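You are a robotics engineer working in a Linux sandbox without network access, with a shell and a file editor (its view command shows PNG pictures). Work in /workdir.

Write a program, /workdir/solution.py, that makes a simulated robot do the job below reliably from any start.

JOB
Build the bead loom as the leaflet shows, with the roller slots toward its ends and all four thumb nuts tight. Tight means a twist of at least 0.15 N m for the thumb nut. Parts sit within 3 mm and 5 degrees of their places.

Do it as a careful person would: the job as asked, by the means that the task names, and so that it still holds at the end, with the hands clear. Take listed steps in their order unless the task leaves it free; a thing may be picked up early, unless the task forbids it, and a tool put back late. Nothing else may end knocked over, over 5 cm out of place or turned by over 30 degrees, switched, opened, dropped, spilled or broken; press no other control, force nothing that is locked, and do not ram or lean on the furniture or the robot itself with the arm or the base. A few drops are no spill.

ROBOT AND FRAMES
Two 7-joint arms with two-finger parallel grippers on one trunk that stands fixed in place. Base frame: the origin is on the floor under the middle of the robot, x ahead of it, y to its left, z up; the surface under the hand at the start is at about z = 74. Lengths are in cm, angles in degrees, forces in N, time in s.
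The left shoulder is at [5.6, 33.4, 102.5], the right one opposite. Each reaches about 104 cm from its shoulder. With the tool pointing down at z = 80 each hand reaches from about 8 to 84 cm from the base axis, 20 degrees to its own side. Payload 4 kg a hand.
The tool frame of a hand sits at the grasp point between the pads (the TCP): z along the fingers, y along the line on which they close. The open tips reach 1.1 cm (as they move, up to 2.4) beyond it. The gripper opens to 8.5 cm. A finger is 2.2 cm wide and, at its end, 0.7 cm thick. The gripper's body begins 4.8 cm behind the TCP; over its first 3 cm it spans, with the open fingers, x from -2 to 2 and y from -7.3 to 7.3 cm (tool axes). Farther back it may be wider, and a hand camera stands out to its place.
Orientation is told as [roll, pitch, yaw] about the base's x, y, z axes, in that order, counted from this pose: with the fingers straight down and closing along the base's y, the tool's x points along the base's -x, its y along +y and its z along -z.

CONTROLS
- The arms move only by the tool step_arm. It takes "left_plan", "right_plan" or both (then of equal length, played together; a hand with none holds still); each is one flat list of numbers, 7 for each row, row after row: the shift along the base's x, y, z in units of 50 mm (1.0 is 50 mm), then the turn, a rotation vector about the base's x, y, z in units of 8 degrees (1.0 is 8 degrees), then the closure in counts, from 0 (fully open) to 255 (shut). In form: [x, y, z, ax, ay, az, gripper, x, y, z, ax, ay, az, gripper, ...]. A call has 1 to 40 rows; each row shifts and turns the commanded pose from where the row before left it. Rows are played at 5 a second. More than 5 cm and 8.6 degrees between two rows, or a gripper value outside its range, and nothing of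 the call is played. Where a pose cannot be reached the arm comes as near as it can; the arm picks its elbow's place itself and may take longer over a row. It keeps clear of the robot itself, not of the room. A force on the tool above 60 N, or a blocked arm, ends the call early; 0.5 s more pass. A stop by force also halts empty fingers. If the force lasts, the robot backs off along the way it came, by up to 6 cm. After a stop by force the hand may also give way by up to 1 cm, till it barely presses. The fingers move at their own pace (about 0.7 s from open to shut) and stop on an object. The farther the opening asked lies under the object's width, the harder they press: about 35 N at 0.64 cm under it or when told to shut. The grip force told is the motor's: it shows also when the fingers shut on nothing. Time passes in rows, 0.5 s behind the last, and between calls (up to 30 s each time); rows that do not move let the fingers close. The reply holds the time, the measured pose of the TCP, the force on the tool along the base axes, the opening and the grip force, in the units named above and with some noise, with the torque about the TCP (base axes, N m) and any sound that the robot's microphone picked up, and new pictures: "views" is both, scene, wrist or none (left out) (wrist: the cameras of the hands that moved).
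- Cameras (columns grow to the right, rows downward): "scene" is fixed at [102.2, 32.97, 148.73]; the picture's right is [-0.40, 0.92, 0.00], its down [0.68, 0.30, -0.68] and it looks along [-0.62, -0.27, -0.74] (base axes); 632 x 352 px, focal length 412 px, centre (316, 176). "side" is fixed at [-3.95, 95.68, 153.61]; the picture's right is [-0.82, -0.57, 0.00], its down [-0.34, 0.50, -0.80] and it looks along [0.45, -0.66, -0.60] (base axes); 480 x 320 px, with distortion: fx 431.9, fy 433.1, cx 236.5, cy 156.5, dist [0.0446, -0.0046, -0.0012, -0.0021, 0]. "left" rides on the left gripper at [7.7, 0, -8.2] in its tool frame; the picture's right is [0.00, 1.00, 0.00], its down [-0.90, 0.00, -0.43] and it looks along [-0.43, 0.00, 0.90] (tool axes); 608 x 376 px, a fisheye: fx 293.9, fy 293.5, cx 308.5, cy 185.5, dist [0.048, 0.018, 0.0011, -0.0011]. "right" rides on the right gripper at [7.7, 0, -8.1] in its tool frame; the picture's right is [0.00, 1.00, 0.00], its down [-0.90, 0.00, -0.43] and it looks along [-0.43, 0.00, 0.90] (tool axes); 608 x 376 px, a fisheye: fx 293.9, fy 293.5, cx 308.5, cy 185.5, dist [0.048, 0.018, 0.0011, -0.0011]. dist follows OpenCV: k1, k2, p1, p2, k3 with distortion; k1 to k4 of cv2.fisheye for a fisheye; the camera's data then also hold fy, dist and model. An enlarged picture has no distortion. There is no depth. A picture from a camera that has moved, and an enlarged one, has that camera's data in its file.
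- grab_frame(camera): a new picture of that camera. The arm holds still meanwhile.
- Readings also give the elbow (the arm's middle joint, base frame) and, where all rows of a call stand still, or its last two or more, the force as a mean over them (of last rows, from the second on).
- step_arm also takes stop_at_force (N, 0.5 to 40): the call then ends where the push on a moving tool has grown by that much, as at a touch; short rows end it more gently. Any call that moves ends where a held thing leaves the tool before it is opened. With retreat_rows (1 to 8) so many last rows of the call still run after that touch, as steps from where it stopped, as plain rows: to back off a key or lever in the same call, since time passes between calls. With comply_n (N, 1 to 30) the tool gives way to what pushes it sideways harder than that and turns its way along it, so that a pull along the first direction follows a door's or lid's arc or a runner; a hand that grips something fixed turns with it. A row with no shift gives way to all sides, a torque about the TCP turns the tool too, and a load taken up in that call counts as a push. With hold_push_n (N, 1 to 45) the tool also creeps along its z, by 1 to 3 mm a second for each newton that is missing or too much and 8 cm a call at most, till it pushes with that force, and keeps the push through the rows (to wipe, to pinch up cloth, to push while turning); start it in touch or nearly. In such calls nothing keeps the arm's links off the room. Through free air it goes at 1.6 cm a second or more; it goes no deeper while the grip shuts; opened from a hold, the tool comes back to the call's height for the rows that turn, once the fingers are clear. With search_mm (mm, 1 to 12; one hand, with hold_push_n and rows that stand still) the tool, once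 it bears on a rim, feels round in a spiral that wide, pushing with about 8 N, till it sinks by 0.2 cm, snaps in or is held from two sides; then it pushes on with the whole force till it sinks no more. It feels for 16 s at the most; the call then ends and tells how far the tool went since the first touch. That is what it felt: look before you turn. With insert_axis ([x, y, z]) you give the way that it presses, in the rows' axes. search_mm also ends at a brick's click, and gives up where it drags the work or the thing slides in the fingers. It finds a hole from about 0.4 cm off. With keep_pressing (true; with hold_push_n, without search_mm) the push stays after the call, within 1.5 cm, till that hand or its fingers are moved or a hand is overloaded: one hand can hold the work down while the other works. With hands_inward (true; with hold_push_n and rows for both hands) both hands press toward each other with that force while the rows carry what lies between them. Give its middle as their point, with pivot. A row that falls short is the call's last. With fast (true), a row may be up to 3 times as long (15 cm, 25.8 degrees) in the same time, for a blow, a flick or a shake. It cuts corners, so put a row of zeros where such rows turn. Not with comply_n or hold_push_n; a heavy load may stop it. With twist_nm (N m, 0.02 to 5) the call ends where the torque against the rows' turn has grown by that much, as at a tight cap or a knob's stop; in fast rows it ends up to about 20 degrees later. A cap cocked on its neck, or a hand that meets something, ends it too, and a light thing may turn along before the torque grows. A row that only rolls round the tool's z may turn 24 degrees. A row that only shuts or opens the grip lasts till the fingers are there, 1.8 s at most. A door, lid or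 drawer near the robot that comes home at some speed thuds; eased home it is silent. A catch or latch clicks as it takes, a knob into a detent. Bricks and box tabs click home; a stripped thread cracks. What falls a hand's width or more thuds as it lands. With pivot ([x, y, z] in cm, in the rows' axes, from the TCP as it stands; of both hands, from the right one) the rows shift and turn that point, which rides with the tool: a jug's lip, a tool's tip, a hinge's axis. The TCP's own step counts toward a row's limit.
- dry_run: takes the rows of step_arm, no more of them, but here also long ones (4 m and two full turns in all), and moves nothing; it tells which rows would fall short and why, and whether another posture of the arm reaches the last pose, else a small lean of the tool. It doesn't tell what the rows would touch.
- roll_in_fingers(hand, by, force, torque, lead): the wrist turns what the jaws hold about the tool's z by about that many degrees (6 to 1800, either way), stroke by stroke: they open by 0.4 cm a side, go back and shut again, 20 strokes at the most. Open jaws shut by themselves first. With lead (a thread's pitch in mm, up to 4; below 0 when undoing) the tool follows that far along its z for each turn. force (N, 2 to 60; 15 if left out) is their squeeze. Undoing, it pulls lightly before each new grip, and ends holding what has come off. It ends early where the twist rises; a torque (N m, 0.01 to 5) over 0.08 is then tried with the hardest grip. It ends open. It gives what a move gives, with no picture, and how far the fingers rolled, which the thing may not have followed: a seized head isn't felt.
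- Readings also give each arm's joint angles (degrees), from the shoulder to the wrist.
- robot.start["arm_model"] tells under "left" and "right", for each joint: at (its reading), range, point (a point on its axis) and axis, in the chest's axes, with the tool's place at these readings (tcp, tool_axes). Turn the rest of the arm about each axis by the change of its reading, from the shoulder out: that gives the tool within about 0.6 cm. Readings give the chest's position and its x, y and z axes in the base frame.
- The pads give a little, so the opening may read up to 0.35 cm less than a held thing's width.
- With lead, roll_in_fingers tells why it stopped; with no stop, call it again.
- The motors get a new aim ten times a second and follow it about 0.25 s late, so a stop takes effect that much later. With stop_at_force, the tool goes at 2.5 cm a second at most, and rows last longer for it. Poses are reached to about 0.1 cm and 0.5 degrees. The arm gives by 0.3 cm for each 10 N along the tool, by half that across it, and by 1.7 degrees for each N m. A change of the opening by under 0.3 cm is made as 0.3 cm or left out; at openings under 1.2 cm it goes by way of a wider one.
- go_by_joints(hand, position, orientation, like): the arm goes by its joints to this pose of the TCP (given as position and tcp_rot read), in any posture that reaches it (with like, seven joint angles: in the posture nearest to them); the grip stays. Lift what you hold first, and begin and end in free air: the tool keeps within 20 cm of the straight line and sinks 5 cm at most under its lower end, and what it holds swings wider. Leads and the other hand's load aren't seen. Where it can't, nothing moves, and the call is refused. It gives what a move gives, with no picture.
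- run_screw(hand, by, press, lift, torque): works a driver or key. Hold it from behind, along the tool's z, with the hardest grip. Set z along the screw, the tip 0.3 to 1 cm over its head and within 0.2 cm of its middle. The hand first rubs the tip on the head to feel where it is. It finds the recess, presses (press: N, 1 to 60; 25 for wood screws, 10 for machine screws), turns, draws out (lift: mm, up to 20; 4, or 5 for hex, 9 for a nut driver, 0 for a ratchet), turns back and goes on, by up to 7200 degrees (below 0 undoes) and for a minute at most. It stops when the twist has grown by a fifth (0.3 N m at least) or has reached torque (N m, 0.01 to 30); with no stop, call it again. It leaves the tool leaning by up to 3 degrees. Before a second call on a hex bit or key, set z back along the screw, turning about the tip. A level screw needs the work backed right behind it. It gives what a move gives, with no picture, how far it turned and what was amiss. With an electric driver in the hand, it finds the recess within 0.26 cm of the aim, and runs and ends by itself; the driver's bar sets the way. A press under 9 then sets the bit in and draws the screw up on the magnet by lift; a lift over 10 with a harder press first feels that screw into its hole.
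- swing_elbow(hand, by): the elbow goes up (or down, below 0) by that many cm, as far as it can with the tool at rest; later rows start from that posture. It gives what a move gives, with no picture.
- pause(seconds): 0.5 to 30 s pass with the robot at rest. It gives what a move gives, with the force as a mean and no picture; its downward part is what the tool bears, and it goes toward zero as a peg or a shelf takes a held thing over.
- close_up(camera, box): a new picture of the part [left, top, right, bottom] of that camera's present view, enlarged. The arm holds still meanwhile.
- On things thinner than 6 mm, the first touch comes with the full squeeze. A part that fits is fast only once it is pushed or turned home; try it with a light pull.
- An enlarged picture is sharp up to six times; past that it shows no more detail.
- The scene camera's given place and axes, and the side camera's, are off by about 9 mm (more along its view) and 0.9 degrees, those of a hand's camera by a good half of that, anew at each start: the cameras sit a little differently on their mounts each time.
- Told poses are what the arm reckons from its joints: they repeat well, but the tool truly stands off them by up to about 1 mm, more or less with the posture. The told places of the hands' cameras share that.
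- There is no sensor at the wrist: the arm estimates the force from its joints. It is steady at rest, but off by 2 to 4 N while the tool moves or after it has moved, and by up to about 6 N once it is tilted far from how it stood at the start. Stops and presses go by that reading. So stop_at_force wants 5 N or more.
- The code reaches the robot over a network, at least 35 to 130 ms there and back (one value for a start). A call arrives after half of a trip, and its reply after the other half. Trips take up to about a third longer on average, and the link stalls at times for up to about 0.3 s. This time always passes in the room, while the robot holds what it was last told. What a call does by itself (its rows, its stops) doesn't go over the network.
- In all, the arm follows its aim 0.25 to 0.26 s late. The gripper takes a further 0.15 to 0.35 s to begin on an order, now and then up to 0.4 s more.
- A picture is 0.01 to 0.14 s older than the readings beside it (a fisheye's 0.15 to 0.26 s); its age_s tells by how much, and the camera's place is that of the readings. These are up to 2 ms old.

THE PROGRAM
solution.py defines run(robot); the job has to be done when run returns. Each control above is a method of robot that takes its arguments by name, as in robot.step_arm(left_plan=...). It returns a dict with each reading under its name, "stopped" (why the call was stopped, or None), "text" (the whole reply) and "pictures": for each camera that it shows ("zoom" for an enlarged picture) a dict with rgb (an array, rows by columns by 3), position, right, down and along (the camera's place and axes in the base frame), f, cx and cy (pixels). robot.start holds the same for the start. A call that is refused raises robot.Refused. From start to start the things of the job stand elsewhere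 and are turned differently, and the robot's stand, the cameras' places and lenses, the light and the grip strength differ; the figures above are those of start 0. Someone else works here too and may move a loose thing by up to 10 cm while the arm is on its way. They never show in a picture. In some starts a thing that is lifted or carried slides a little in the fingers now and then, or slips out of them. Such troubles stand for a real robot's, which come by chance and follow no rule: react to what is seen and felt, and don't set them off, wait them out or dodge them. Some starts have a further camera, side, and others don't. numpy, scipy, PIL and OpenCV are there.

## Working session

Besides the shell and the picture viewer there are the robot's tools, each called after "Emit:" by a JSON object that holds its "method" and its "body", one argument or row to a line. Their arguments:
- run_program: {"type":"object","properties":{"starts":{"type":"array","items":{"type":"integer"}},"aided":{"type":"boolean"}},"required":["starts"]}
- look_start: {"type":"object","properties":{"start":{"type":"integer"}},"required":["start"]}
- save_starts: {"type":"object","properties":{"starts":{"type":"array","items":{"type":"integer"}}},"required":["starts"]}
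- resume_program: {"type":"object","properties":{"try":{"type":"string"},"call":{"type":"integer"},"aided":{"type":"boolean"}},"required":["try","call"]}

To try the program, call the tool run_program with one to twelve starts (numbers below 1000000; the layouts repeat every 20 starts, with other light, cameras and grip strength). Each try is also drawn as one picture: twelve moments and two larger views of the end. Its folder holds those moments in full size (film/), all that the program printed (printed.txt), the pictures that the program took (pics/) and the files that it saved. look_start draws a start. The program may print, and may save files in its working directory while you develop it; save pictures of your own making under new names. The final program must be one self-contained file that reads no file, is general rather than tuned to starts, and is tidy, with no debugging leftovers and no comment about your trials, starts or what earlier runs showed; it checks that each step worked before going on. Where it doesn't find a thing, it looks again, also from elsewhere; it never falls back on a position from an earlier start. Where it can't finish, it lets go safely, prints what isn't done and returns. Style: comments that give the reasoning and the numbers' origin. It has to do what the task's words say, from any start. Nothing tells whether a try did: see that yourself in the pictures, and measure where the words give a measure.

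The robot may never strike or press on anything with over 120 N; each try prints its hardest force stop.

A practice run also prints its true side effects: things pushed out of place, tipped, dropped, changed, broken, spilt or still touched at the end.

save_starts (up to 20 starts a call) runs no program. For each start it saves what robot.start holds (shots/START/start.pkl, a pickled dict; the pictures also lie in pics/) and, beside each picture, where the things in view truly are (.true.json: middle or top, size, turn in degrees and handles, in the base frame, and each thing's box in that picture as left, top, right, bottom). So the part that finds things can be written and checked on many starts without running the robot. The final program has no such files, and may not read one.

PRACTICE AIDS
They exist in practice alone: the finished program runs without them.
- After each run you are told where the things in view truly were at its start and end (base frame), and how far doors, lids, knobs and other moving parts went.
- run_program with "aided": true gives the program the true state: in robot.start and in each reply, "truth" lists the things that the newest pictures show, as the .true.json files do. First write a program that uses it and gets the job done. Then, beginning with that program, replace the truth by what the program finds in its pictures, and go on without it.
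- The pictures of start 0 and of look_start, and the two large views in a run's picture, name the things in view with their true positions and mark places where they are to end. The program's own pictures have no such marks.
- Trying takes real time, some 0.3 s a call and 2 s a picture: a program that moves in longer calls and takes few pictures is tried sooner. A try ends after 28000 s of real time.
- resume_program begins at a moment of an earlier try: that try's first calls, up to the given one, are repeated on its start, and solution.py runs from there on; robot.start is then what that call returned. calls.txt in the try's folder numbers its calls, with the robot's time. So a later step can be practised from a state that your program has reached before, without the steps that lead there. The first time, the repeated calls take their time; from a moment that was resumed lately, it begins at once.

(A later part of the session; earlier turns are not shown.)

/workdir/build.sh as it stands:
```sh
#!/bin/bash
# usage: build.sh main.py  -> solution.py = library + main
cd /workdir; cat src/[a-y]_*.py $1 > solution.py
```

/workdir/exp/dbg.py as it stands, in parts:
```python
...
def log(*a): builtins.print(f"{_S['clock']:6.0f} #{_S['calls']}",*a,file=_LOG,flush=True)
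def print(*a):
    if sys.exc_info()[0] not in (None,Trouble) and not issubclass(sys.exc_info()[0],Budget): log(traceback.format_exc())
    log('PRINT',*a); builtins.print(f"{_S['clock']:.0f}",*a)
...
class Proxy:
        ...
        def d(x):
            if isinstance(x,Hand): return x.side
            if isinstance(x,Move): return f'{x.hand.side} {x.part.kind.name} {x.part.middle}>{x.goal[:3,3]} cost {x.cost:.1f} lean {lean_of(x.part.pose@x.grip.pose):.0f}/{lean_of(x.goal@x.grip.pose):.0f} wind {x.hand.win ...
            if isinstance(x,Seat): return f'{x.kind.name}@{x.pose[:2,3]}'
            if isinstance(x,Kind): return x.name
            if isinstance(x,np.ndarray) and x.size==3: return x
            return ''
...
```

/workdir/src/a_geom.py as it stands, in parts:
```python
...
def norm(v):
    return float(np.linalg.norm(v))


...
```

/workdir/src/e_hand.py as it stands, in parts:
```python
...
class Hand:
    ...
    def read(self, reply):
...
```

Emit:
{"method": "run_program", "body": {
  "starts": [46,43,48,44,9,4,6,50],
  "aided": true
}}

```text
start 46: the program ran to its end; ended at 1462 s after 815 calls; force stops 0; side effects: none; picture: runs/027_start46/film.png
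truly, at the start (base frame, cm): loom base middle [48.3, 0.6, 75.0], turned -88.0 degrees; loom cheek middle [34.3, 29.1, 79.0], turned -95.0 degrees; loom cheek middle [39.9, 28.6, 79.0], turned -95.0 degrees; loom cheek middle [45.5, 28.1, 79.0], turned -95.0 degrees; loom cheek middle [51.0, 27.5, 79.0], turned -95.0 degrees; warp roller middle [58.0, -2.0, 75.2], turned -2.0 degrees; warp comb middle [31.6, -8.7, 74.9], turned -116.0 degrees; warp roller middle [44.9, -22.7, 75.8], turned 4.0 degrees; warp comb middle [36.9, -33.7, 74.9], turned -135.0 degrees; thumb nut middle [29.8, -0.3, 75.0], turned -161.0 degrees; thumb nut middle [33.4, 11.2, 75.0], turned -164.0 degrees; thumb nut middle [49.9, -36.0, 75.0], turned 75.0 degrees; thumb nut middle [26.8, 5.9, 75.0], turned 148.0 degrees; cheek rack middle [42.7, 28.3, 74.8], turned -95.0 degrees; roller rest middle [50.8, -23.8, 74.5], turned -103.0 degrees; leaflet middle [71.1, -1.3, 87.3], turned -90.0 degrees
truly, at the end (base frame, cm): loom base middle [48.2, 0.5, 75.0], turned -88.0 degrees; loom cheek middle [44.5, -10.4, 79.3], turned -89.0 degrees; loom cheek middle [43.8, 11.2, 79.3], turned 91.0 degrees; loom cheek middle [51.8, 11.4, 79.3], turned 92.0 degrees; loom cheek middle [52.5, -10.2, 79.3], turned -89.0 degrees; warp roller middle [47.8, 12.9, 80.0], turned 93.0 degrees; warp comb middle [47.9, 9.7, 82.9], turned -88.0 degrees; warp roller middle [48.5, -11.9, 80.0], turned -88.0 degrees; warp comb middle [48.4, -8.7, 82.9], turned -88.0 degrees; thumb nut middle [52.4, -8.6, 84.1], turned -148.0 degrees; thumb nut middle [44.5, -8.8, 84.1], turned 2.0 degrees; thumb nut middle [43.9, 9.6, 84.1], turned 151.0 degrees; thumb nut middle [51.8, 9.8, 84.1], turned 92.0 degrees; cheek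 rack middle [42.7, 28.3, 74.8], turned -95.0 degrees; roller rest middle [50.8, -23.8, 74.5], turned -103.0 degrees; thread spool middle [75.0, 45.0, 76.2], turned 180.0 degrees
384 Trouble: no comb lies so that it can be taken.
done 12 1377
recheck -1.0/z0.04 -2.6/z0.06 -2.9/z0.05 -2.8/z0.00 squeeze 39.6

start 43: the program ran to its end; ended at 1595 s after 774 calls; force stops 0; side effects: none; picture: runs/027_start43/film.png
truly, at the start (base frame, cm): loom base middle [46.5, 4.0, 75.0], turned -90.0 degrees; loom cheek middle [35.7, 33.4, 79.0], turned -86.0 degrees; loom cheek middle [41.3, 33.7, 79.0], turned -86.0 degrees; loom cheek middle [46.9, 34.1, 79.0], turned -86.0 degrees; loom cheek middle [52.5, 34.5, 79.0], turned -86.0 degrees; warp roller middle [55.7, -1.1, 75.2], turned -3.0 degrees; warp comb middle [31.8, -14.0, 74.9], turned -3.0 degrees; warp roller middle [48.2, -37.2, 75.2], turned -106.0 degrees; warp comb middle [33.2, -31.8, 74.9], turned 156.0 degrees; thumb nut middle [39.4, -15.8, 75.0], turned -101.0 degrees; thumb nut middle [34.5, 6.9, 75.0], turned 61.0 degrees; thumb nut middle [32.7, -4.4, 75.0], turned 37.0 degrees; thumb nut middle [26.8, -3.5, 75.0], turned -145.0 degrees; leaflet middle [69.7, 12.9, 87.3], turned -89.0 degrees; cheek rack middle [44.1, 33.9, 74.8], turned -86.0 degrees; roller rest middle [52.0, -21.5, 74.5], turned -90.0 degrees
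truly, at the end (base frame, cm): loom base middle [46.4, 4.0, 75.0], turned -90.0 degrees; loom cheek middle [50.4, 14.8, 79.3], turned 90.0 degrees; loom cheek middle [42.4, 14.8, 79.3], turned 89.0 degrees; loom cheek middle [42.4, -6.8, 79.3], turned -90.0 degrees; loom cheek middle [50.4, -6.8, 79.3], turned -91.0 degrees; warp roller middle [46.5, 16.3, 80.0], turned -90.0 degrees; warp comb middle [46.5, 13.2, 82.9], turned 91.0 degrees; warp roller middle [46.3, -8.4, 80.0], turned 91.0 degrees; warp comb middle [46.3, -5.2, 82.9], turned 91.0 degrees; thumb nut middle [50.4, -5.2, 84.1], turned -172.0 degrees; thumb nut middle [50.4, 13.2, 84.1], turned -110.0 degrees; thumb nut middle [42.4, 13.2, 84.1], turned 101.0 degrees; thumb nut middle [42.4, -5.2, 84.1], turned -138.0 degrees; cheek rack middle [44.1, 33.9, 74.8], turned -86.0 degrees; roller rest middle [52.0, -21.5, 74.5], turned -90.0 degrees; thread spool middle [75.0, 50.0, 76.2], turned 180.0 degrees
348 Trouble: a roller lies too near to something for the grip that was meant.
done 12 1501
recheck -1.5/z0.01 -0.8/z0.05 -0.9/z-0.05 -0.9/z0.09 squeeze 31.4

start 48: the program ran to its end; ended at 3811 s after 1139 calls; force stops 0; side effects: loom nut0 on the floor; picture: runs/027_start48/film.png
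truly, at the start (base frame, cm): loom base middle [45.3, 6.9, 75.0], turned 86.0 degrees; loom cheek middle [38.6, 35.6, 79.0], turned -76.0 degrees; loom cheek middle [44.1, 37.0, 79.0], turned -76.0 degrees; loom cheek middle [49.5, 38.3, 79.0], turned -76.0 degrees; loom cheek middle [54.9, 39.7, 79.0], turned -76.0 degrees; warp roller middle [52.9, -13.3, 75.8], turned -89.0 degrees; warp comb middle [36.5, -11.3, 74.9], turned -91.0 degrees; warp roller middle [61.4, -26.7, 75.2], turned 105.0 degrees; warp comb middle [37.2, -22.4, 74.9], turned -11.0 degrees; thumb nut middle [27.1, 23.4, 75.0], turned -85.0 degrees; thumb nut middle [32.5, 11.3, 75.0], turned -1.0 degrees; thumb nut middle [32.1, 4.1, 75.0], turned 67.0 degrees; thumb nut middle [27.4, -16.0, 75.0], turned -4.0 degrees; roller rest middle [53.0, -16.3, 74.5], turned -89.0 degrees; leaflet middle [71.6, 0.0, 87.3], turned -89.0 degrees; cheek rack middle [46.8, 37.6, 74.8], turned -76.0 degrees
truly, at the end (base frame, cm): loom base middle [45.2, 6.9, 75.0], turned 85.0 degrees; loom cheek middle [40.3, -3.5, 79.3], turned -95.0 degrees; loom cheek middle [42.1, 18.0, 79.3], turned 84.0 degrees; loom cheek middle [50.0, 17.4, 79.3], turned 85.0 degrees; loom cheek middle [48.3, -4.2, 79.3], turned -95.0 degrees; warp roller middle [46.1, 19.3, 80.0], turned 86.0 degrees; warp comb middle [44.5, -2.3, 82.9], turned -96.0 degrees; warp roller middle [44.3, -5.4, 80.0], turned 85.0 degrees; warp comb middle [45.9, 16.1, 82.9], turned 85.0 degrees; thumb nut middle [-43.3, 4.8, 1.4], turned -123.0 degrees; thumb nut middle [48.4, -2.6, 84.1], turned 71.0 degrees; thumb nut middle [41.9, 16.4, 84.1], turned -81.0 degrees; thumb nut middle [40.4, -1.9, 84.1], turned -52.0 degrees; cheek rack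 middle [46.8, 37.6, 74.8], turned -76.0 degrees; roller rest middle [53.0, -16.3, 74.5], turned -89.0 degrees; thread spool middle [75.0, 55.0, 76.2], turned 180.0 degrees
867 Trouble: a thumb nut slipped out of the fingers.
916 Trouble: what looked like a thumb nut is none.
1077 Trouble: what looked like a thumb nut is none.
1164 Trouble: what looked like a thumb nut is none.
1241 Trouble: what looked like a thumb nut is none.
1322 Trouble: what looked like a thumb nut is none.
1401 Trouble: what looked like a thumb nut is none.
1476 Trouble: what looked like a thumb nut is none.
1556 Trouble: what looked like a thumb nut is none.
1893 Trouble: what looked like a thumb nut is none.
2029 Trouble: what looked like a thumb nut is none.
2102 Trouble: what looked like a thumb nut is none.
2254 Trouble: what looked like a thumb nut is none.
2316 Trouble: what looked like a thumb nut is none.
2460 Trouble: what looked like a thumb nut is none.
2526 Trouble: what looked like a thumb nut is none.
2668 Trouble: what looked like a thumb nut is none.
2810 Trouble: what looked like a thumb nut is none.
2963 Trouble: what looked like a thumb nut is none.
3090 Trouble: what looked like a thumb nut is none.
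3225 Trouble: what looked like a thumb nut is none.
3371 Trouble: what looked like a thumb nut is none.
3497 Trouble: what looked like a thumb nut is none.
3626 Trouble: what looked like a thumb nut is none.
3708 Trouble: what looked like a thumb nut is none.
done 11 3708
recheck -1.0/z0.06 +0.2/z0.01 -0.7/z0.06 squeeze 28.6

start 44: the program ran to its end; ended at 1654 s after 840 calls; force stops 0; side effects: none; picture: runs/027_start44/film.png
truly, at the start (base frame, cm): loom base middle [61.5, -1.0, 75.0], turned -90.0 degrees; loom cheek middle [51.6, 22.8, 79.0], turned -87.0 degrees; loom cheek middle [57.2, 23.2, 79.0], turned -87.0 degrees; loom cheek middle [62.8, 23.5, 79.0], turned -87.0 degrees; loom cheek middle [68.4, 23.8, 79.0], turned -87.0 degrees; warp roller middle [68.0, -17.7, 75.2], turned 86.0 degrees; warp comb middle [45.8, -21.0, 74.9], turned -110.0 degrees; warp roller middle [59.9, -38.9, 75.2], turned 98.0 degrees; warp comb middle [56.3, -27.3, 74.9], turned 9.0 degrees; thumb nut middle [59.7, 30.7, 75.0], turned -89.0 degrees; thumb nut middle [44.7, 7.3, 75.0], turned 160.0 degrees; thumb nut middle [48.2, -5.5, 75.0], turned -8.0 degrees; thumb nut middle [50.1, 2.6, 75.0], turned -111.0 degrees; cheek rack middle [60.0, 23.3, 74.8], turned -87.0 degrees; roller rest middle [67.0, -26.5, 74.5], turned -90.0 degrees
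truly, at the end (base frame, cm): loom base middle [61.5, -1.0, 75.0], turned -90.0 degrees; loom cheek middle [57.5, -11.8, 79.3], turned -91.0 degrees; loom cheek middle [65.5, 9.8, 79.3], turned 89.0 degrees; loom cheek middle [57.6, 9.7, 79.3], turned 90.0 degrees; loom cheek middle [65.5, -11.9, 79.3], turned -91.0 degrees; warp roller middle [61.4, -13.4, 80.0], turned 91.0 degrees; warp comb middle [61.5, 8.2, 82.9], turned -89.0 degrees; warp roller middle [61.5, 11.4, 80.0], turned -90.0 degrees; warp comb middle [61.4, -10.3, 82.9], turned -90.0 degrees; thumb nut middle [65.5, 8.2, 84.1], turned -90.0 degrees; thumb nut middle [57.6, 8.1, 84.1], turned -151.0 degrees; thumb nut middle [57.5, -10.2, 84.1], turned -32.0 degrees; thumb nut middle [65.5, -10.3, 84.1], turned -62.0 degrees; cheek rack middle [60.0, 23.3, 74.8], turned -87.0 degrees; roller rest middle [67.0, -26.5, 74.5], turned -90.0 degrees
230 Trouble: a cheek slipped out of the fingers.
done 12 1553
recheck -0.6/z0.00 -0.8/z0.01 -0.6/z0.02 -0.4/z-0.03 squeeze 44.4

start 9: the program ran to its end; ended at 1526 s after 797 calls; force stops 0; side effects: none; picture: runs/027_start9/film.png
truly, at the start (base frame, cm): loom base middle [44.0, 12.2, 75.0], turned 98.0 degrees; loom cheek middle [43.0, 39.0, 79.0], turned -100.0 degrees; loom cheek middle [48.5, 38.0, 79.0], turned -100.0 degrees; loom cheek middle [54.0, 36.9, 79.0], turned -100.0 degrees; loom cheek middle [59.5, 35.9, 79.0], turned -100.0 degrees; warp roller middle [36.1, -29.7, 75.2], turned 93.0 degrees; warp comb middle [56.5, -28.4, 74.9], turned -100.0 degrees; warp roller middle [37.0, -13.9, 75.2], turned -90.0 degrees; warp comb middle [31.2, -7.8, 74.9], turned -73.0 degrees; thumb nut middle [30.7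, 35.3, 75.0], turned -41.0 degrees; thumb nut middle [29.1, 21.7, 75.0], turned 113.0 degrees; thumb nut middle [56.2, 8.8, 75.0], turned -113.0 degrees; thumb nut middle [30.1, 2.5, 75.0], turned 143.0 degrees; cheek rack middle [51.3, 37.4, 74.8], turned -100.0 degrees; roller rest middle [52.0, -16.5, 74.5], turned -90.0 degrees; thread spool middle [77.0, 49.0, 76.2], turned 180.0 degrees
truly, at the end (base frame, cm): loom base middle [43.9, 12.3, 75.0], turned 96.0 degrees; loom cheek middle [38.7, 22.5, 79.3], turned 96.0 degrees; loom cheek middle [49.0, 2.0, 79.3], turned -84.0 degrees; loom cheek middle [46.6, 23.5, 79.3], turned 95.0 degrees; loom cheek middle [41.1, 1.1, 79.3], turned -85.0 degrees; warp roller middle [45.3, -0.1, 80.0], turned 96.0 degrees; warp comb middle [45.0, 3.1, 82.9], turned 96.0 degrees; warp roller middle [42.4, 24.5, 80.0], turned 97.0 degrees; warp comb middle [42.9, 21.4, 82.9], turned 98.0 degrees; thumb nut middle [46.8, 21.9, 84.1], turned -53.0 degrees; thumb nut middle [40.9, 2.7, 84.1], turned -53.0 degrees; thumb nut middle [48.9, 3.5, 84.1], turned -53.0 degrees; thumb nut middle [38.9, 20.9, 84.1], turned -114.0 degrees; cheek rack middle [51.3, 37.4, 74.8], turned -100.0 degrees; roller rest middle [52.0, -16.5, 74.5], turned -90.0 degrees; thread spool middle [75.0, 55.0, 76.2], turned 180.0 degrees
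done 12 1433
recheck -0.7/z0.06 -1.2/z0.05 -0.8/z0.00 -1.0/z0.05 squeeze 39.8

start 4: the program ran to its end; ended at 1383 s after 733 calls; force stops 0; side effects: none; picture: runs/027_start4/film.png
truly, at the start (base frame, cm): loom base middle [61.5, -1.0, 75.0], turned -90.0 degrees; loom cheek middle [51.6, 22.8, 79.0], turned -87.0 degrees; loom cheek middle [57.2, 23.2, 79.0], turned -87.0 degrees; loom cheek middle [62.8, 23.5, 79.0], turned -87.0 degrees; loom cheek middle [68.4, 23.8, 79.0], turned -87.0 degrees; warp roller middle [68.0, -17.7, 75.2], turned 86.0 degrees; warp comb middle [45.8, -21.0, 74.9], turned -110.0 degrees; warp roller middle [59.9, -38.9, 75.2], turned 98.0 degrees; warp comb middle [56.3, -27.3, 74.9], turned 9.0 degrees; thumb nut middle [59.7, 30.7, 75.0], turned -89.0 degrees; thumb nut middle [44.7, 7.3, 75.0], turned 160.0 degrees; thumb nut middle [48.2, -5.5, 75.0], turned -8.0 degrees; thumb nut middle [50.1, 2.6, 75.0], turned -111.0 degrees; cheek rack middle [60.0, 23.3, 74.8], turned -87.0 degrees; roller rest middle [67.0, -26.5, 74.5], turned -90.0 degrees
truly, at the end (base frame, cm): loom base middle [61.5, -1.0, 75.0], turned -90.0 degrees; loom cheek middle [65.5, -11.9, 79.3], turned -91.0 degrees; loom cheek middle [57.5, 9.8, 79.3], turned 89.0 degrees; loom cheek middle [65.5, 9.8, 79.3], turned 89.0 degrees; loom cheek middle [57.5, -11.8, 79.3], turned -91.0 degrees; warp roller middle [61.5, -13.4, 80.0], turned 89.0 degrees; warp comb middle [61.5, 8.3, 82.9], turned 90.0 degrees; warp roller middle [61.4, 11.3, 80.0], turned -90.0 degrees; warp comb middle [61.5, -10.2, 82.9], turned -90.0 degrees; thumb nut middle [65.5, 8.2, 84.1], turned -11.0 degrees; thumb nut middle [57.5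, -10.2, 84.1], turned 137.0 degrees; thumb nut middle [65.5, -10.3, 84.1], turned -13.0 degrees; thumb nut middle [57.5, 8.2, 84.1], turned -11.0 degrees; cheek rack middle [60.0, 23.3, 74.8], turned -87.0 degrees; roller rest middle [67.0, -26.5, 74.5], turned -90.0 degrees
done 12 1288
recheck -1.7/z0.04 -0.9/z0.02 -0.6/z0.05 -0.9/z-0.02 squeeze 21.5

start 6: the program ran to its end; ended at 1484 s after 817 calls; force stops 0; side effects: none; picture: runs/027_start6/film.png
truly, at the start (base frame, cm): loom base middle [48.3, 0.6, 75.0], turned -88.0 degrees; loom cheek middle [34.3, 29.1, 79.0], turned -95.0 degrees; loom cheek middle [39.9, 28.6, 79.0], turned -95.0 degrees; loom cheek middle [45.5, 28.1, 79.0], turned -95.0 degrees; loom cheek middle [51.0, 27.6, 79.0], turned -95.0 degrees; warp roller middle [58.0, -2.0, 75.2], turned -2.0 degrees; warp comb middle [31.6, -8.7, 74.9], turned -116.0 degrees; warp roller middle [44.9, -22.7, 75.8], turned 4.0 degrees; warp comb middle [36.9, -33.7, 74.9], turned -135.0 degrees; thumb nut middle [29.8, -0.2, 75.0], turned -161.0 degrees; thumb nut middle [33.4, 11.2, 75.0], turned -164.0 degrees; thumb nut middle [49.9, -36.0, 75.0], turned 75.0 degrees; thumb nut middle [26.8, 5.9, 75.0], turned 148.0 degrees; leaflet middle [71.1, -1.3, 87.3], turned -90.0 degrees; roller rest middle [50.8, -23.8, 74.5], turned -103.0 degrees; cheek rack middle [42.7, 28.3, 74.8], turned -95.0 degrees
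truly, at the end (base frame, cm): loom base middle [48.2, 0.6, 75.0], turned -88.0 degrees; loom cheek middle [44.5, -10.3, 79.3], turned -89.0 degrees; loom cheek middle [52.5, -10.1, 79.3], turned -88.0 degrees; loom cheek middle [43.8, 11.2, 79.3], turned 91.0 degrees; loom cheek middle [51.8, 11.5, 79.3], turned 92.0 degrees; warp roller middle [47.8, 12.9, 80.0], turned 93.0 degrees; warp comb middle [48.6, -8.7, 82.9], turned 91.0 degrees; warp roller middle [48.7, -11.8, 80.0], turned -87.0 degrees; warp comb middle [47.9, 9.8, 82.9], turned 92.0 degrees; thumb nut middle [43.8, 9.6, 84.1], turned -59.0 degrees; thumb nut middle [51.8, 9.9, 84.1], turned 94.0 degrees; thumb nut middle [52.5, -8.5, 84.1], turned -176.0 degrees; thumb nut middle [44.5, -8.7, 84.1], turned 123.0 degrees; cheek rack middle [42.7, 28.3, 74.8], turned -95.0 degrees; roller rest middle [50.8, -23.8, 74.5], turned -103.0 degrees; thread spool middle [75.0, 45.0, 76.2], turned -180.0 degrees
445 Trouble: a thumb nut is not where it was seen.
done 12 1401
recheck -1.1/z0.08 -0.6/z0.06 -1.2/z0.03 -0.7/z0.05 squeeze 44.6

start 50: the program ran to its end; ended at 1447 s after 748 calls; force stops 0; side effects: none; picture: runs/027_start50/film.png
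truly, at the start (base frame, cm): loom base middle [39.3, 8.8, 75.0], turned -86.0 degrees; loom cheek middle [34.9, 34.2, 79.0], turned -81.0 degrees; loom cheek middle [40.4, 35.1, 79.0], turned -81.0 degrees; loom cheek middle [45.9, 35.9, 79.0], turned -81.0 degrees; loom cheek middle [51.5, 36.8, 79.0], turned -81.0 degrees; warp roller middle [38.5, -30.7, 75.2], turned -13.0 degrees; warp comb middle [32.9, -18.3, 74.9], turned -103.0 degrees; warp roller middle [50.8, -30.4, 75.2], turned 75.0 degrees; warp comb middle [23.3, -11.4, 74.9], turned 178.0 degrees; thumb nut middle [27.9, -6.1, 75.0], turned -126.0 degrees; thumb nut middle [51.2, -0.2, 75.0], turned 176.0 degrees; thumb nut middle [26.7, 26.1, 75.0], turned -92.0 degrees; thumb nut middle [28.5, 2.3, 75.0], turned -120.0 degrees; cheek rack middle [43.2, 35.5, 74.8], turned -81.0 degrees; roller rest middle [47.0, -16.5, 74.5], turned -90.0 degrees; leaflet middle [67.1, 12.8, 87.3], turned -91.0 degrees
truly, at the end (base frame, cm): loom base middle [39.1, 8.9, 75.0], turned -87.0 degrees; loom cheek middle [35.7, -2.1, 79.3], turned -87.0 degrees; loom cheek middle [34.5, 19.5, 79.3], turned 92.0 degrees; loom cheek middle [42.5, 19.9, 79.3], turned 93.0 degrees; loom cheek middle [43.6, -1.7, 79.3], turned -87.0 degrees; warp roller middle [38.5, 21.2, 80.0], turned 93.0 degrees; warp comb middle [39.6, -0.3, 82.9], turned 93.0 degrees; warp roller middle [39.8, -3.5, 80.0], turned -88.0 degrees; warp comb middle [38.7, 18.0, 82.9], turned -86.0 degrees; thumb nut middle [35.6, -0.5, 84.1], turned -75.0 degrees; thumb nut middle [42.6, 18.3, 84.1], turned -17.0 degrees; thumb nut middle [43.5, -0.1, 84.1], turned 133.0 degrees; thumb nut middle [34.6, 17.9, 84.1], turned 72.0 degrees; cheek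 rack middle [43.2, 35.5, 74.8], turned -81.0 degrees; thread spool middle [70.0, 55.0, 76.2], turned 180.0 degrees; thread spool middle [72.0, 49.0, 76.2], turned 180.0 degrees
done 12 1360
recheck -1.0/z0.03 -0.6/z0.02 -1.0/z0.08 -0.7/z0.01 squeeze 27.6
```

```bash
cd /workdir; cat > tmp/twist.py <<'E'
import glob,re,sys
for f in sorted(glob.glob('runs/%s_start*/log.txt'%sys.argv[1])):
    L=open(f).read().split('\n'); cur=None; rows=[]; due=None; h=0; W=[]
    for l in L:
        if 'RECHECK' in l: break
        m=re.search(r'within ([\d.]+)',l)
        if m: W.append(float(m.group(1)))
        if ' tighten ' in l: cur=[l.split()[3][0]]; rows.append(cur); due=None
        elif ' take ' in l or ' finish ' in l or 'look_round' in l: cur=None
        elif cur is not None:
            m=re.search(r'  seated \[(.*)\]',l)
            if m:
                v=[float(x) for x in m.group(1).split()]; h=v[5]
                if due is not None:
                    lag=(h-due+6)%30-6
                    if abs(lag)>2.5: cur[-1]+='(%d)'%round(lag)
                cur.append('%d'%round(100*v[2]))
            m=re.search(r"twist_nm.*row (\d+)",l)
            if m: cur[-1]+='T'+m.group(1)
            m=re.search(r"turned (\w+) (\S+)",l)
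            if m:
                due=h+float(m.group(2)); cur[-1]+='P'*(m.group(1)=='True')
    print(f.split('/')[1],'least within',sorted(W)[:4])
    for r in rows: print('   ',*r)
E
python3 tmp/twist.py 027; awk '$1>=835 && $1<=920' runs/027_start48/log.txt | cut -c1-220; grep -E "^(4[6-9][0-9]) " runs/027_start48/joints.txt | head -20
```

```text
027_start4 least within [0.9, 0.9, 0.91, 0.91]
    r 52 53 42 44 37 22 24 11 13T12 0P(7) -1
    r 54 46 39T9 37 28 23 18 11 4T12(3) -2T27P(13) -2
    r 59 53 43 41 32 27 21 16 7(19) 4T3P(10) 2
    l 60 53 47 40 35 30 23 16 11(11) 1T4P(13) 3
027_start43 least within [0.88, 0.89, 0.91, 0.93]
    r 55 48 40 35 27 23 13 8 0T11(5) 1T3P(10) -2
    r 55 49 43 37 31 26 17 12 6T11 0T3P(10) 0
    l 58 52 45 41 33 27 21 11 8T12 6T4P(10) 8
    l 61 55 50 45 39 33 27 20 15(15) 8T3P(11) 9
027_start44 least within [0.93, 0.93, 0.94, 0.95]
    r 55 48 43 36 31 24 20 15 7T10 6T4P(3) 1T2(-3) 5T4P(11) 2
    r 54 48 42 36T3 33 30 20 15 8 0T7 1T3P -1T2 -1T3P(5) -2T2 0T3P(9) -2
    r 56 52 47 40 33 27 22 14 9T11 7T3P(5) 6T2 8T3P(9) 10
    l 57 50 48 37 35 28 21 15 9T12 1T3P(4) 4T2 1T2P(9) 3
027_start46 least within [0.92, 0.95, 0.96, 0.96]
    r 53 47 44 41 40 23 26 20 14T10 8T4P 1T2(-3) 9T4P(10) 0
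    r 56 48 43 39 27 25 21 17 8T10 3T3P(3) 4T2(-4) 1T3P(9) 2
    r 54 47 41 33T2 38 27 21 15 8 1T10 0T4P(3) 0T2 3T4P(8) 1
    r 56 50 42 36 30 24 17 11 6T9 1T3P 3T2 1T3P(5) 2T2 0T3P(9) 2
027_start48 least within [0.83, 0.85, 0.88, 0.88]
    r 56 51 44 35 30 25 18 12 6T11(6) 1T4P(12) 2
    r 53 50 42 38 29 22 15 12 5T11(4) 4T4P(12) 2
    l 60 52 44 38 31 27 25 15 7T12 1T4P(12) 0
027_start50 least within [0.94, 0.94, 0.94, 0.94]
    r 56 51 41 38 31 25 18 12 6T11(7) 5T4P(9) 4
    r 57 53 46 41 34 26 21 15 8T11 3T3P(10) 4
    l 57 49 42 30 27 20 12 12 -6T11 -5T5P(8) 5
    r 58 45 42 40 31 24 20 15 8T12 7T3P(10) 7
027_start6 least within [0.93, 0.93, 0.93, 0.94]
    r 51 49 43 36 29 22 14 9 1T10 -3T4P 1T2 0T4P(11) 3
    r 52 49 36 30 25 20 9 3 -4T10 -1T4P -4T2(-4) 1T4P(7) -3
    r 56 51 47 40 33 25 18 12 7T10 3T3P(6) 0T2 1T3P(10) 2
    l 61 54 49T3 46 40 37 28 23 20 10T10 5T3P 3T2(-4) 5T3P(9) 3
027_start9 least within [0.85, 0.86, 0.88, 0.9]
    r 52 47 38 35 27 22 13 8 5T11(-3) -3T4P(9) -1
    r 57 54 43 40T7 44 29 22 15 14 2T7 7T3P(6) 3
    r 57 50T3 49 44 39 32 27 18 12 6T9(-4) 7T3P(6) 2T2(3) 4T4P(9) 3
    l 57 52 47 40 37 28 24 17 11T12 6T3P 7T2 5T3P(9) 7
   837 #439     step_arm {'twist_nm': 0.3} ['stopped in row 4 (right hand): TWIST'] [48.67, -2.64, 86.45] [0.2, 1.4, 2.3] 2.63
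   842 #442   turned True -13.3 True squeeze 28.6
   844 #444 see_seated right thumb nut@[-9.2 -4. ]
   844 #445    see_loom [-0.06  0.06 -0.04  0.07  0.03  0.44] sh 0.79 n 363 d126 within 0.97
   844 #445    see_seated [-0.   -0.01 -0.28  0.05 -0.18  0.99] sh 0.94 n 167 d127 
   844 #445   seated [-0.   -0.01  0.02  0.05 -0.18  0.99]
   846 #448 take right thumb nut [27.08 23.41 75.42]>[49.88 15.71 83.75] cost 0.7 lean 1/0 wind 184/62 open 3.8 
   853 #451    see_part [-0.04  0.01  0.06 -0.73  0.58  4.09] sh 0.97 n 359 d128 
   853 #451       part [27.05 23.43 75.48] tilt 0.1
   858 #454    see_part [ 0.02 -0.01  0.03  0.05 -0.04 29.5 ] sh 0.98 n 377 d129 
   858 #454       part [27.07 23.42 75.5 ] tilt 0.2
   863 #457 insert right thumb nut [27.07 23.42 75.5 ]>[49.88 15.71 83.75] cost 0.7 lean 0/0 wind 150/62 open 3.8 thumb nut@[ 9.2 -4. ]
   865 #458     step_arm {} ['heard: thud', 'stopped in row 6 (right hand): the held thing left the tool'] [27.09, 23.39, 89.3] [0.7, 1.8, 0.1] 0.0
   867 #459     step_arm {} ['heard: thud'] [27.09, 23.39, 89.29] [0.9, 1.7, 0.1] 3.19
   867 #459 PRINT Trouble: a thumb nut slipped out of the fingers.
   867 #459 look_round [27.09 23.39 89.29]
   882 #466 take_stock 24s base [45.27  6.81 74.    0.    0.   86.09] table [ 24. -51.] [84. 68.] 74.0 missing []
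   882 #466     new thumb nut [41.65 16.4  86.15] yaw -108 up [-0.63  0.66  0.41] ?
   882 #466       TRUE thumb nut [-43.3, 4.8, 1.4] -123.0 [2.7, 2.7, 2.0]
   882 #466       TRUE thumb nut [48.6, -2.6, 84.1] 72.0 [2.7, 2.7, 2.0]
   882 #466       TRUE thumb nut [41.9, 16.3, 84.1] -79.0 [2.7, 2.7, 2.0]
   882 #466       TRUE thumb nut [27.4, -16.0, 75.0] -4.0 [2.7, 2.7, 2.0]
   916 #472 inspect thumb nut [41.65 16.4  86.15] yaw -108 up [-0.63  0.66  0.41] ?
   916 #472 PRINT Trouble: what looked like a thumb nut is none.
   916 #472 look_round [41.65 16.4  86.15]
460 right [42, -45, 103] [0, 0, -45] [-66, 54, -108, 96, 52, 101, 96] [18, -65, 127]
461 left [25, 23, 97] [0, 12, 20] [-25, 2, -43, 122, -7, 67, 146] [6, 34, 145]
463 left [28, 21, 97] [0, 12, 115] [-37, -13, -42, 131, -24, 55, 73] [-2, 28, 143]
465 left [29, 24, 97] [0, 12, -150] [-66, -36, -60, 128, -30, 62, -9] [-5, 10, 136]
467 left [42, 17, 99] [0, 12, 45] [-135, -23, -135, 95, -25, 78, 141] [17, 20, 141]
469 left [41, 16, 99] [0, 12, 140] [-101, -18, -106, 110, -28, 58, 47] [7, 20, 142]
471 left [42, 16, 100] [0, 12, -125] [-95, -48, -82, 99, -40, 80, -38] [8, 2, 130]
473 left [41, 15, 97] [0, 12, 70] [-130, -21, -133, 102, -29, 69, 118] [15, 20, 142]
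475 left [43, 15, 97] [0, 12, 165] [-101, -26, -104, 108, -33, 56, 25] [8, 14, 140]
477 left [42, 18, 97] [0, 12, -100] [-102, -53, -82, 98, -42, 84, -56] [12, 0, 127]
479 left [42, 45, 103] [0, 0, 45] [-164, -16, -132, 96, -12, 74, 169] [17, 28, 143]
480 left [42, 45, 103] [0, 0, 45] [16, 13, 42, 98, -9, 73, 164] [16, 31, 143]
481 right [38, -31, 102] [0, 20, -68] [-62, 53, -103, 101, 32, 86, 67] [21, -63, 128]
483 right [39, -5, 102] [0, 20, -33] [-12, 55, -92, 82, 36, 90, 73] [39, -41, 127]
485 right [55, -3, 102] [0, 20, 171] [17, 32, -38, 78, 39, 69, -70] [27, -27, 138]
487 right [55, -26, 102] [0, 20, 148] [-7, 21, -34, 93, 33, 61, -70] [21, -35, 142]
489 right [42, -45, 103] [0, 0, -45] [-72, 33, -84, 96, 33, 81, 118] [12, -55, 138]
490 left [38, 47, 101] [0, 20, 97] [0, 19, 53, 101, -28, 84, 143] [20, 34, 142]
492 left [38, 22, 101] [0, 20, 55] [32, 15, 36, 102, -24, 81, 137] [16, 28, 143]
494 left [55, 20, 101] [0, 20, -154] [70, 34, 75, 93, -28, 60, -18] [15, 11, 137]
```

```bash
cd /workdir; for s in 44 4; do echo == $s; grep -E "turn_nut|  turned|TWIST|  seated| tighten" runs/027_start$s/log.txt | sed -n 22,46p | cut -c1-150; done
cat > exp/n5.py <<'E'


def main(robot):
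    side='right'; cl=[255]
    def step(rows,tag,**o):
        plan=np.c_[np.array(rows,float)/[5,5,5,8,8,8],np.full(len(rows),cl[0])]
        r=robot.step_arm(**{side+'_plan':plan.ravel().tolist()},**o); p=r[side+'_position']
        def near(n): return min((t for t in r['truth'] if t['name']==n),key=lambda t:norm(np.subtract(t['centre'],p)[:2]),default={}).get('yaw')
        if tag: log(tag,'hand',r[side+'_tcp_rot'][2],'M',r[side+'_wrist_torque'][2],'w',r[side+'_grip_width'],'nut',near('thumb nut'),'cheek',near('loom cheek'),'base',near('loom base'),r[side+'_joint angles'][:6])
        return r
    Z=[0]*6
    def roll(a,n): return [[0,0,0,0,0,a]]*n
    step([Z],'start'); step(roll(-20,int(N_FAST)),'fast')
    for k in range(45): step(roll(-1,2),'on')
    cl[0]=141; step([Z]*3,'open'); step(roll(20,3),'back'); 
E

```

```text
== 44
   686 #318   seated [-0.01  0.    0.31 -0.22 -0.06 13.81]
   686 #318 turn_nut right  
   698 #323   turned False 134.6 False squeeze 44.4
   703 #326   seated [-0.01  0.02  0.24 -0.26 -0.14 -1.43]
   703 #326 turn_nut right  
   714 #331   turned False 135.3 False squeeze 44.4
   718 #334   seated [ -0.02  -0.03   0.2   -0.19  -0.05 -16.45]
   718 #334 turn_nut right  
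   729 #339   turned False 134.8 False squeeze 44.4
   734 #342   seated [-0.01 -0.04  0.15 -0.26 -0.19 -1.79]
   734 #342 turn_nut right  
   745 #347   turned False 135.2 False squeeze 44.4
   750 #350   seated [ -0.01  -0.04   0.07  -0.13  -0.05 -16.31]
   750 #350 turn_nut right  
   759 #354     step_arm {'twist_nm': 0.3} ['stopped in row 10 (right hand): TWIST'] [57.38, -10.28, 86.47] [-0.4, -0.4, 1.1] 2.59
   761 #355   turned False 196.4 True squeeze 44.4
   765 #358   seated [-0.03 -0.05  0.06 -0.13 -0.15 -0.48]
   765 #358 turn_nut right  
   771 #361     step_arm {'twist_nm': 0.3} ['stopped in row 4 (right hand): TWIST'] [57.42, -10.27, 86.44] [-0.3, 0.5, 1.2] 2.59
   776 #364   turned True -11.2 True squeeze 44.4
   778 #367   seated [-0.    0.    0.01 -0.14 -0.22 -8.9 ]
   778 #367 turn_nut right  
   784 #371     step_arm {'twist_nm': 0.3} ['stopped in row 2 (right hand): TWIST'] [57.49, -10.31, 86.47] [-0.1, -0.5, 1.6] 2.59
   786 #372   turned False -2.8 True squeeze 44.4
   788 #375   seated [ -0.02  -0.05   0.05  -0.15  -0.17 -14.7 ]
== 4
   554 #304   seated [ -0.02  -0.07   0.37  -0.28   0.06 -14.16]
   554 #304 turn_nut right  
   566 #309   turned False 135.1 False squeeze 21.4
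   571 #312   seated [ 0.02  0.01  0.22 -0.26  0.18  1.06]
   571 #312 turn_nut right  
   583 #317   turned False 135.1 False squeeze 21.4
   588 #320   seated [ -0.    -0.02   0.24  -0.14  -0.14 -12.05]
   588 #320 turn_nut right  
   598 #325   turned False 134.8 False squeeze 21.4
   604 #328   seated [ 0.   -0.03  0.11 -0.17  0.09  1.79]
   604 #328 turn_nut right  
   614 #333   turned False 135.2 False squeeze 21.4
   618 #336   seated [  0.01  -0.03   0.13  -0.2    0.07 -12.86]
   618 #336 turn_nut right  
   628 #340     step_arm {'twist_nm': 0.3} ['stopped in row 12 (right hand): TWIST'] [57.57, -10.13, 86.52] [-0.3, -1.5, 1.8] 2.62
   630 #341   turned False 135.6 True squeeze 21.4
   635 #344   seated [ 0.01 -0.02 -0.   -0.04  0.14  4.96]
   635 #344 turn_nut right  
   655 #350   turned True -69.6 False squeeze 21.4
   658 #353   seated [ 0.01 -0.01 -0.01 -0.15  0.1   2.35]
   697 #375 tighten right thumb nut@[-9.2 -4. ]
   703 #378   seated [ 0.01  0.03  0.54 -0.    0.03 13.03]
   703 #378 turn_nut right  
   713 #383   turned False 134.9 False squeeze 21.4
   718 #386   seated [ 0.02  0.05  0.46 -0.07  0.15 -1.65]
```

```bash
cd /workdir; python3 - <<'E'
s=open('exp/n5.py').read()
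s=s.replace("int(N_FAST)","7").replace("range(45)","range(52)").replace("step(roll(20,3),'back'); ","""r=step(roll(20,3),'back')
    nut=min((t for t in r['truth'] if t['name']=='thumb nut'),key=lambda t:norm(np.subtract(t['centre'],r[side+'_position'])[:2]))['yaw']
    step(roll((nut-r[side+'_tcp_rot'][2])%30/2,2),'square'); cl[0]=255; step([Z]*3,'shut')
    for k in range(25): step(roll(.5,2),'undo')
    for k in range(40): step(roll(-.5,2),'redo')""")
open('exp/n5.py','w').write(s)
E
./build.sh "exp/dbg.py exp/n5.py"; python3 -m py_compile solution.py && echo ok
```

```text
ok
```

Emit:
{"method": "resume_program", "body": {
  "try": "027_start44",
  "call": 353,
  "aided": true
}}

```text
start 44: the program ran to its end; ended at 885 s after 123 calls; force stops 0; side effects: loom nut2 is still touched; picture: runs/028_start44/film.png
truly, at the start (base frame, cm): loom base middle [61.5, -1.0, 75.0], turned -90.0 degrees; loom cheek middle [51.6, 22.8, 79.0], turned -87.0 degrees; loom cheek middle [57.2, 23.2, 79.0], turned -87.0 degrees; loom cheek middle [62.8, 23.5, 79.0], turned -87.0 degrees; loom cheek middle [68.4, 23.8, 79.0], turned -87.0 degrees; warp roller middle [68.0, -17.7, 75.2], turned 86.0 degrees; warp comb middle [45.8, -21.0, 74.9], turned -110.0 degrees; warp roller middle [59.9, -38.9, 75.2], turned 98.0 degrees; warp comb middle [56.3, -27.3, 74.9], turned 9.0 degrees; thumb nut middle [59.7, 30.7, 75.0], turned -89.0 degrees; thumb nut middle [44.7, 7.3, 75.0], turned 160.0 degrees; thumb nut middle [48.2, -5.5, 75.0], turned -8.0 degrees; thumb nut middle [50.1, 2.6, 75.0], turned -111.0 degrees; cheek rack middle [60.0, 23.3, 74.8], turned -87.0 degrees; roller rest middle [67.0, -26.5, 74.5], turned -90.0 degrees
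truly, at the end (base frame, cm): loom base middle [61.5, -1.0, 75.0], turned -90.0 degrees; loom cheek middle [57.4, -11.8, 79.3], turned -92.0 degrees; loom cheek middle [65.6, 9.8, 79.3], turned 90.0 degrees; loom cheek middle [57.6, 9.8, 79.3], turned 90.0 degrees; loom cheek middle [65.4, -11.9, 79.3], turned -90.0 degrees; warp roller middle [61.3, -13.4, 80.0], turned 88.0 degrees; warp comb middle [61.6, 8.2, 82.9], turned -90.0 degrees; warp roller middle [61.6, 11.5, 80.0], turned -90.0 degrees; warp comb middle [61.4, -10.4, 82.9], turned -91.0 degrees; thumb nut middle [59.7, 30.7, 75.0], turned -89.0 degrees; thumb nut middle [44.7, 7.3, 75.0], turned 160.0 degrees; thumb nut middle [57.5, -10.2, 84.1], turned -39.0 degrees; thumb nut middle [50.1, 2.6, 75.0], turned -111.0 degrees; roller rest middle [67.0, -26.5, 74.5], turned -90.0 degrees; leaflet middle [87.1, -1.3, 87.3], turned -92.0 degrees; cheek rack middle [60.0, 23.3, 74.8], turned -87.0 degrees
```

Emit:
{"method": "resume_program", "body": {
  "try": "027_start4",
  "call": 339,
  "aided": true
}}

```text
start 4: the program ran to its end; ended at 748 s after 123 calls; force stops 0; side effects: loom nut1 is still touched; picture: runs/029_start4/film.png
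truly, at the start (base frame, cm): loom base middle [61.5, -1.0, 75.0], turned -90.0 degrees; loom cheek middle [51.6, 22.8, 79.0], turned -87.0 degrees; loom cheek middle [57.2, 23.2, 79.0], turned -87.0 degrees; loom cheek middle [62.8, 23.5, 79.0], turned -87.0 degrees; loom cheek middle [68.4, 23.8, 79.0], turned -87.0 degrees; warp roller middle [68.0, -17.7, 75.2], turned 86.0 degrees; warp comb middle [45.8, -21.0, 74.9], turned -110.0 degrees; warp roller middle [59.9, -38.9, 75.2], turned 98.0 degrees; warp comb middle [56.3, -27.3, 74.9], turned 9.0 degrees; thumb nut middle [59.7, 30.7, 75.0], turned -89.0 degrees; thumb nut middle [44.7, 7.3, 75.0], turned 160.0 degrees; thumb nut middle [48.2, -5.5, 75.0], turned -8.0 degrees; thumb nut middle [50.1, 2.6, 75.0], turned -111.0 degrees; cheek rack middle [60.0, 23.3, 74.8], turned -87.0 degrees; roller rest middle [67.0, -26.5, 74.5], turned -90.0 degrees
truly, at the end (base frame, cm): loom base middle [61.5, -1.0, 75.0], turned -90.0 degrees; loom cheek middle [65.5, -11.8, 79.3], turned -90.0 degrees; loom cheek middle [57.6, 9.8, 79.3], turned 90.0 degrees; loom cheek middle [65.6, 9.8, 79.3], turned 90.0 degrees; loom cheek middle [57.5, -11.8, 79.3], turned -91.0 degrees; warp roller middle [61.4, -13.3, 80.0], turned 90.0 degrees; warp comb middle [61.5, 8.2, 82.9], turned 90.0 degrees; warp roller middle [61.4, 11.3, 80.0], turned -90.0 degrees; warp comb middle [61.5, -10.2, 82.9], turned -90.0 degrees; thumb nut middle [59.7, 30.7, 75.0], turned -89.0 degrees; thumb nut middle [57.5, -10.2, 84.1], turned 134.0 degrees; thumb nut middle [48.2, -5.5, 75.0], turned -8.0 degrees; thumb nut middle [50.1, 2.6, 75.0], turned -111.0 degrees; roller rest middle [67.0, -26.5, 74.5], turned -90.0 degrees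; leaflet middle [87.1, -1.3, 87.3], turned -92.0 degrees; cheek rack middle [60.0, 23.3, 74.8], turned -87.0 degrees
```

```bash
cd /workdir; cat > tmp/n5.py <<'E'
import sys,re
for f in sys.argv[1:]:
    print(f); out=[]; last=None
    for l in open(f):
        m=re.search(r'#\d+ (\w+) hand (\S+) M (\S+) w (\S+) nut (\S+) cheek (\S+)',l)
        if m:
            t,h,M,w,n,c=m.groups()
            if t!=last: out.append('\n '+t+':'); last=t
            out.append(f'{float(h):.0f}/{M}/{float(n):.0f}'+('w' if float(w)>2.62 else ''))
    print(*out)
E
python3 tmp/n5.py runs/028_start44/log.txt runs/029_start4/log.txt
```

```text
runs/028_start44/log.txt

 start: -46/-0.19/149 
 fast: 174/-0.35/9 
 on: 172/-0.31/7 170/-0.12/5 168/-0.11/3 166/-0.09/1 164/-0.12/-1 162/-0.08/-3 160/-0.11/-5 158/0.05/-7 156/-0.03/-8 154/0.03/-11 152/0.13/-13 150/0.18/-14 148/0.16/-16 146/0.14/-18 144/0.25/-19 143/0.26/-21 140/0.23/-22w 139/0.11/-24w 137/0.34/-25w 135/0.25/-27w 133/0.18/-28w 131/0.45/-30w 128/0.4/-31w 126/0.25/-31w 125/0.35/-31w 122/0.3/-32w 120/0.24/-32w 118/0.24/-32w 116/0.3/-32w 114/0.1/-32w 112/0.15/-32w 110/0.09/-33w 108/0.05/-33w 106/-0.09/-33w 104/-0.07/-33w 102/-0.03/-33 100/0.18/-33 99/0.21/-34w 97/0.11/-34w 95/0.3/-35w 92/0.21/-35w 90/0.18/-35w 89/0.08/-36w 87/0.03/-36w 84/0.11/-36w 82/0.08/-36w 80/0.03/-36w 78/0.13/-36w 76/-0.08/-36w 74/-0.03/-36w 72/-0.1/-36w 70/0.16/-37 
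 open: 70/-0.1/-36w 
 back: 130/-0.27/-36w 
 square: 144/-0.26/-36w 
 shut: 144/-0.28/-36w 
 undo: 145/-0.29/-35w 146/-0.42/-34w 146/-0.66/-34w 147/-0.7/-33w 148/-0.64/-33w 149/-0.71/-33w 150/-0.6/-32w 151/-0.59/-32w 152/-0.52/-32w 153/-0.51/-32w 154/-0.54/-31w 155/-0.43/-31w 156/-0.44/-31w 157/-0.34/-31w 158/-0.3/-31w 160/-0.24/-31w 160/-0.36/-31w 161/-0.33/-31w 162/-0.42/-30w 163/-0.41/-30 164/-0.53/-30 165/-0.54/-30 166/-0.61/-29 167/-0.71/-29 168/-0.77/-28 
 redo: 168/-0.46/-28 167/-0.35/-29 166/-0.35/-30 165/-0.21/-31 164/0.05/-31 164/0.06/-32 162/0.11/-32 161/0.13/-32 161/0.08/-33 160/0.09/-33w 159/0.14/-33w 158/0.17/-34w 157/0.3/-34w 156/0.28/-35w 155/0.36/-35w 154/0.24/-35w 153/0.22/-36w 152/0.31/-36w 151/0.35/-36w 150/0.38/-37w 149/0.25/-37w 148/0.23/-37w 147/0.17/-38w 146/0.23/-38w 145/0.2/-38w 144/0.16/-38w 142/0.28/-38w 142/0.3/-39w 140/0.31/-39w 139/0.27/-39w 138/0.22/-39w 138/0.23/-39w 136/0.05/-39w 136/0.0/-39w 134/0.08/-39w 133/-0.01/-39w 132/0.12/-39w 131/0.04/-39w 130/0.11/-39w 129/0.08/-39w
runs/029_start4/log.txt

 start: -43/0.23/-58 
 fast: 177/0.16/162 
 on: 175/0.04/160 173/0.22/158 171/0.12/156 169/0.25/154 168/0.31/153 166/0.22/151 164/0.29/149 162/0.3/148 160/0.34/147 158/0.34/145 155/0.34/143 154/0.47/142 152/0.51/141 150/0.5/141 148/0.36/140w 146/0.29/140w 144/0.31/140w 142/0.35/140w 139/0.31/140w 138/0.48/140w 136/0.27/139w 134/0.38/139w 132/0.05/139w 129/0.13/140 127/0.01/139 126/0.13/139 124/0.26/139 122/0.28/139 120/0.57/138 118/0.37/138 116/0.36/138w 113/0.22/138w 112/0.31/138w 110/0.26/137w 107/0.24/137w 106/0.24/137w 104/0.29/137w 101/0.41/137w 99/0.32/137w 97/0.07/137 96/0.08/137 94/0.2/137 92/0.21/137 90/0.37/136 88/0.37/136 86/0.46/136 84/0.25/136w 82/0.32/135w 80/0.36/135w 78/0.36/135w 76/0.32/135w 73/0.17/135w 
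 open: 73/0.15/135w 
 back: 133/0.11/135w 
 square: 135/-0.07/135w 
 shut: 135/0.02/135w 
 undo: 136/-0.04/136w 137/0.06/137w 138/-0.07/137w 139/0.03/137w 140/0.12/137w 141/0.16/138w 142/0.13/138w 143/-0.01/138w 144/-0.04/138w 145/0.02/138w 146/0.05/138w 147/0.22/138w 148/0.3/138 149/0.25/138 150/0.16/138 151/0.2/138 152/0.15/139 153/0.1/138 154/0.0/139 155/0.02/140 156/-0.12/140 157/-0.18/140 157/-0.11/140 158/-0.08/141 159/-0.15/141 
 redo: 159/0.11/141 158/0.16/140 157/0.12/139 156/0.19/139 155/0.25/139 154/0.15/138 153/0.24/138 152/0.35/138 151/0.36/138 151/0.3/138 150/0.41/137 149/0.38/137 148/0.54/137 147/0.57/136 146/0.37/136 145/0.41/136w 144/0.4/136w 142/0.4/135w 141/0.53/135w 140/0.57/135w 140/0.49/135w 138/0.52/135w 138/0.48/135w 136/0.48/135w 135/0.55/134w 134/0.42/134w 133/0.32/134w 132/0.37/134w 131/0.41/134w 130/0.38/134w 129/0.42/134w 128/0.28/134w 127/0.25/134w 126/0.31/134w 125/0.33/134w 124/0.19/134 123/0.15/134 122/0.1/134 121/0.07/134 120/0.2/134
```

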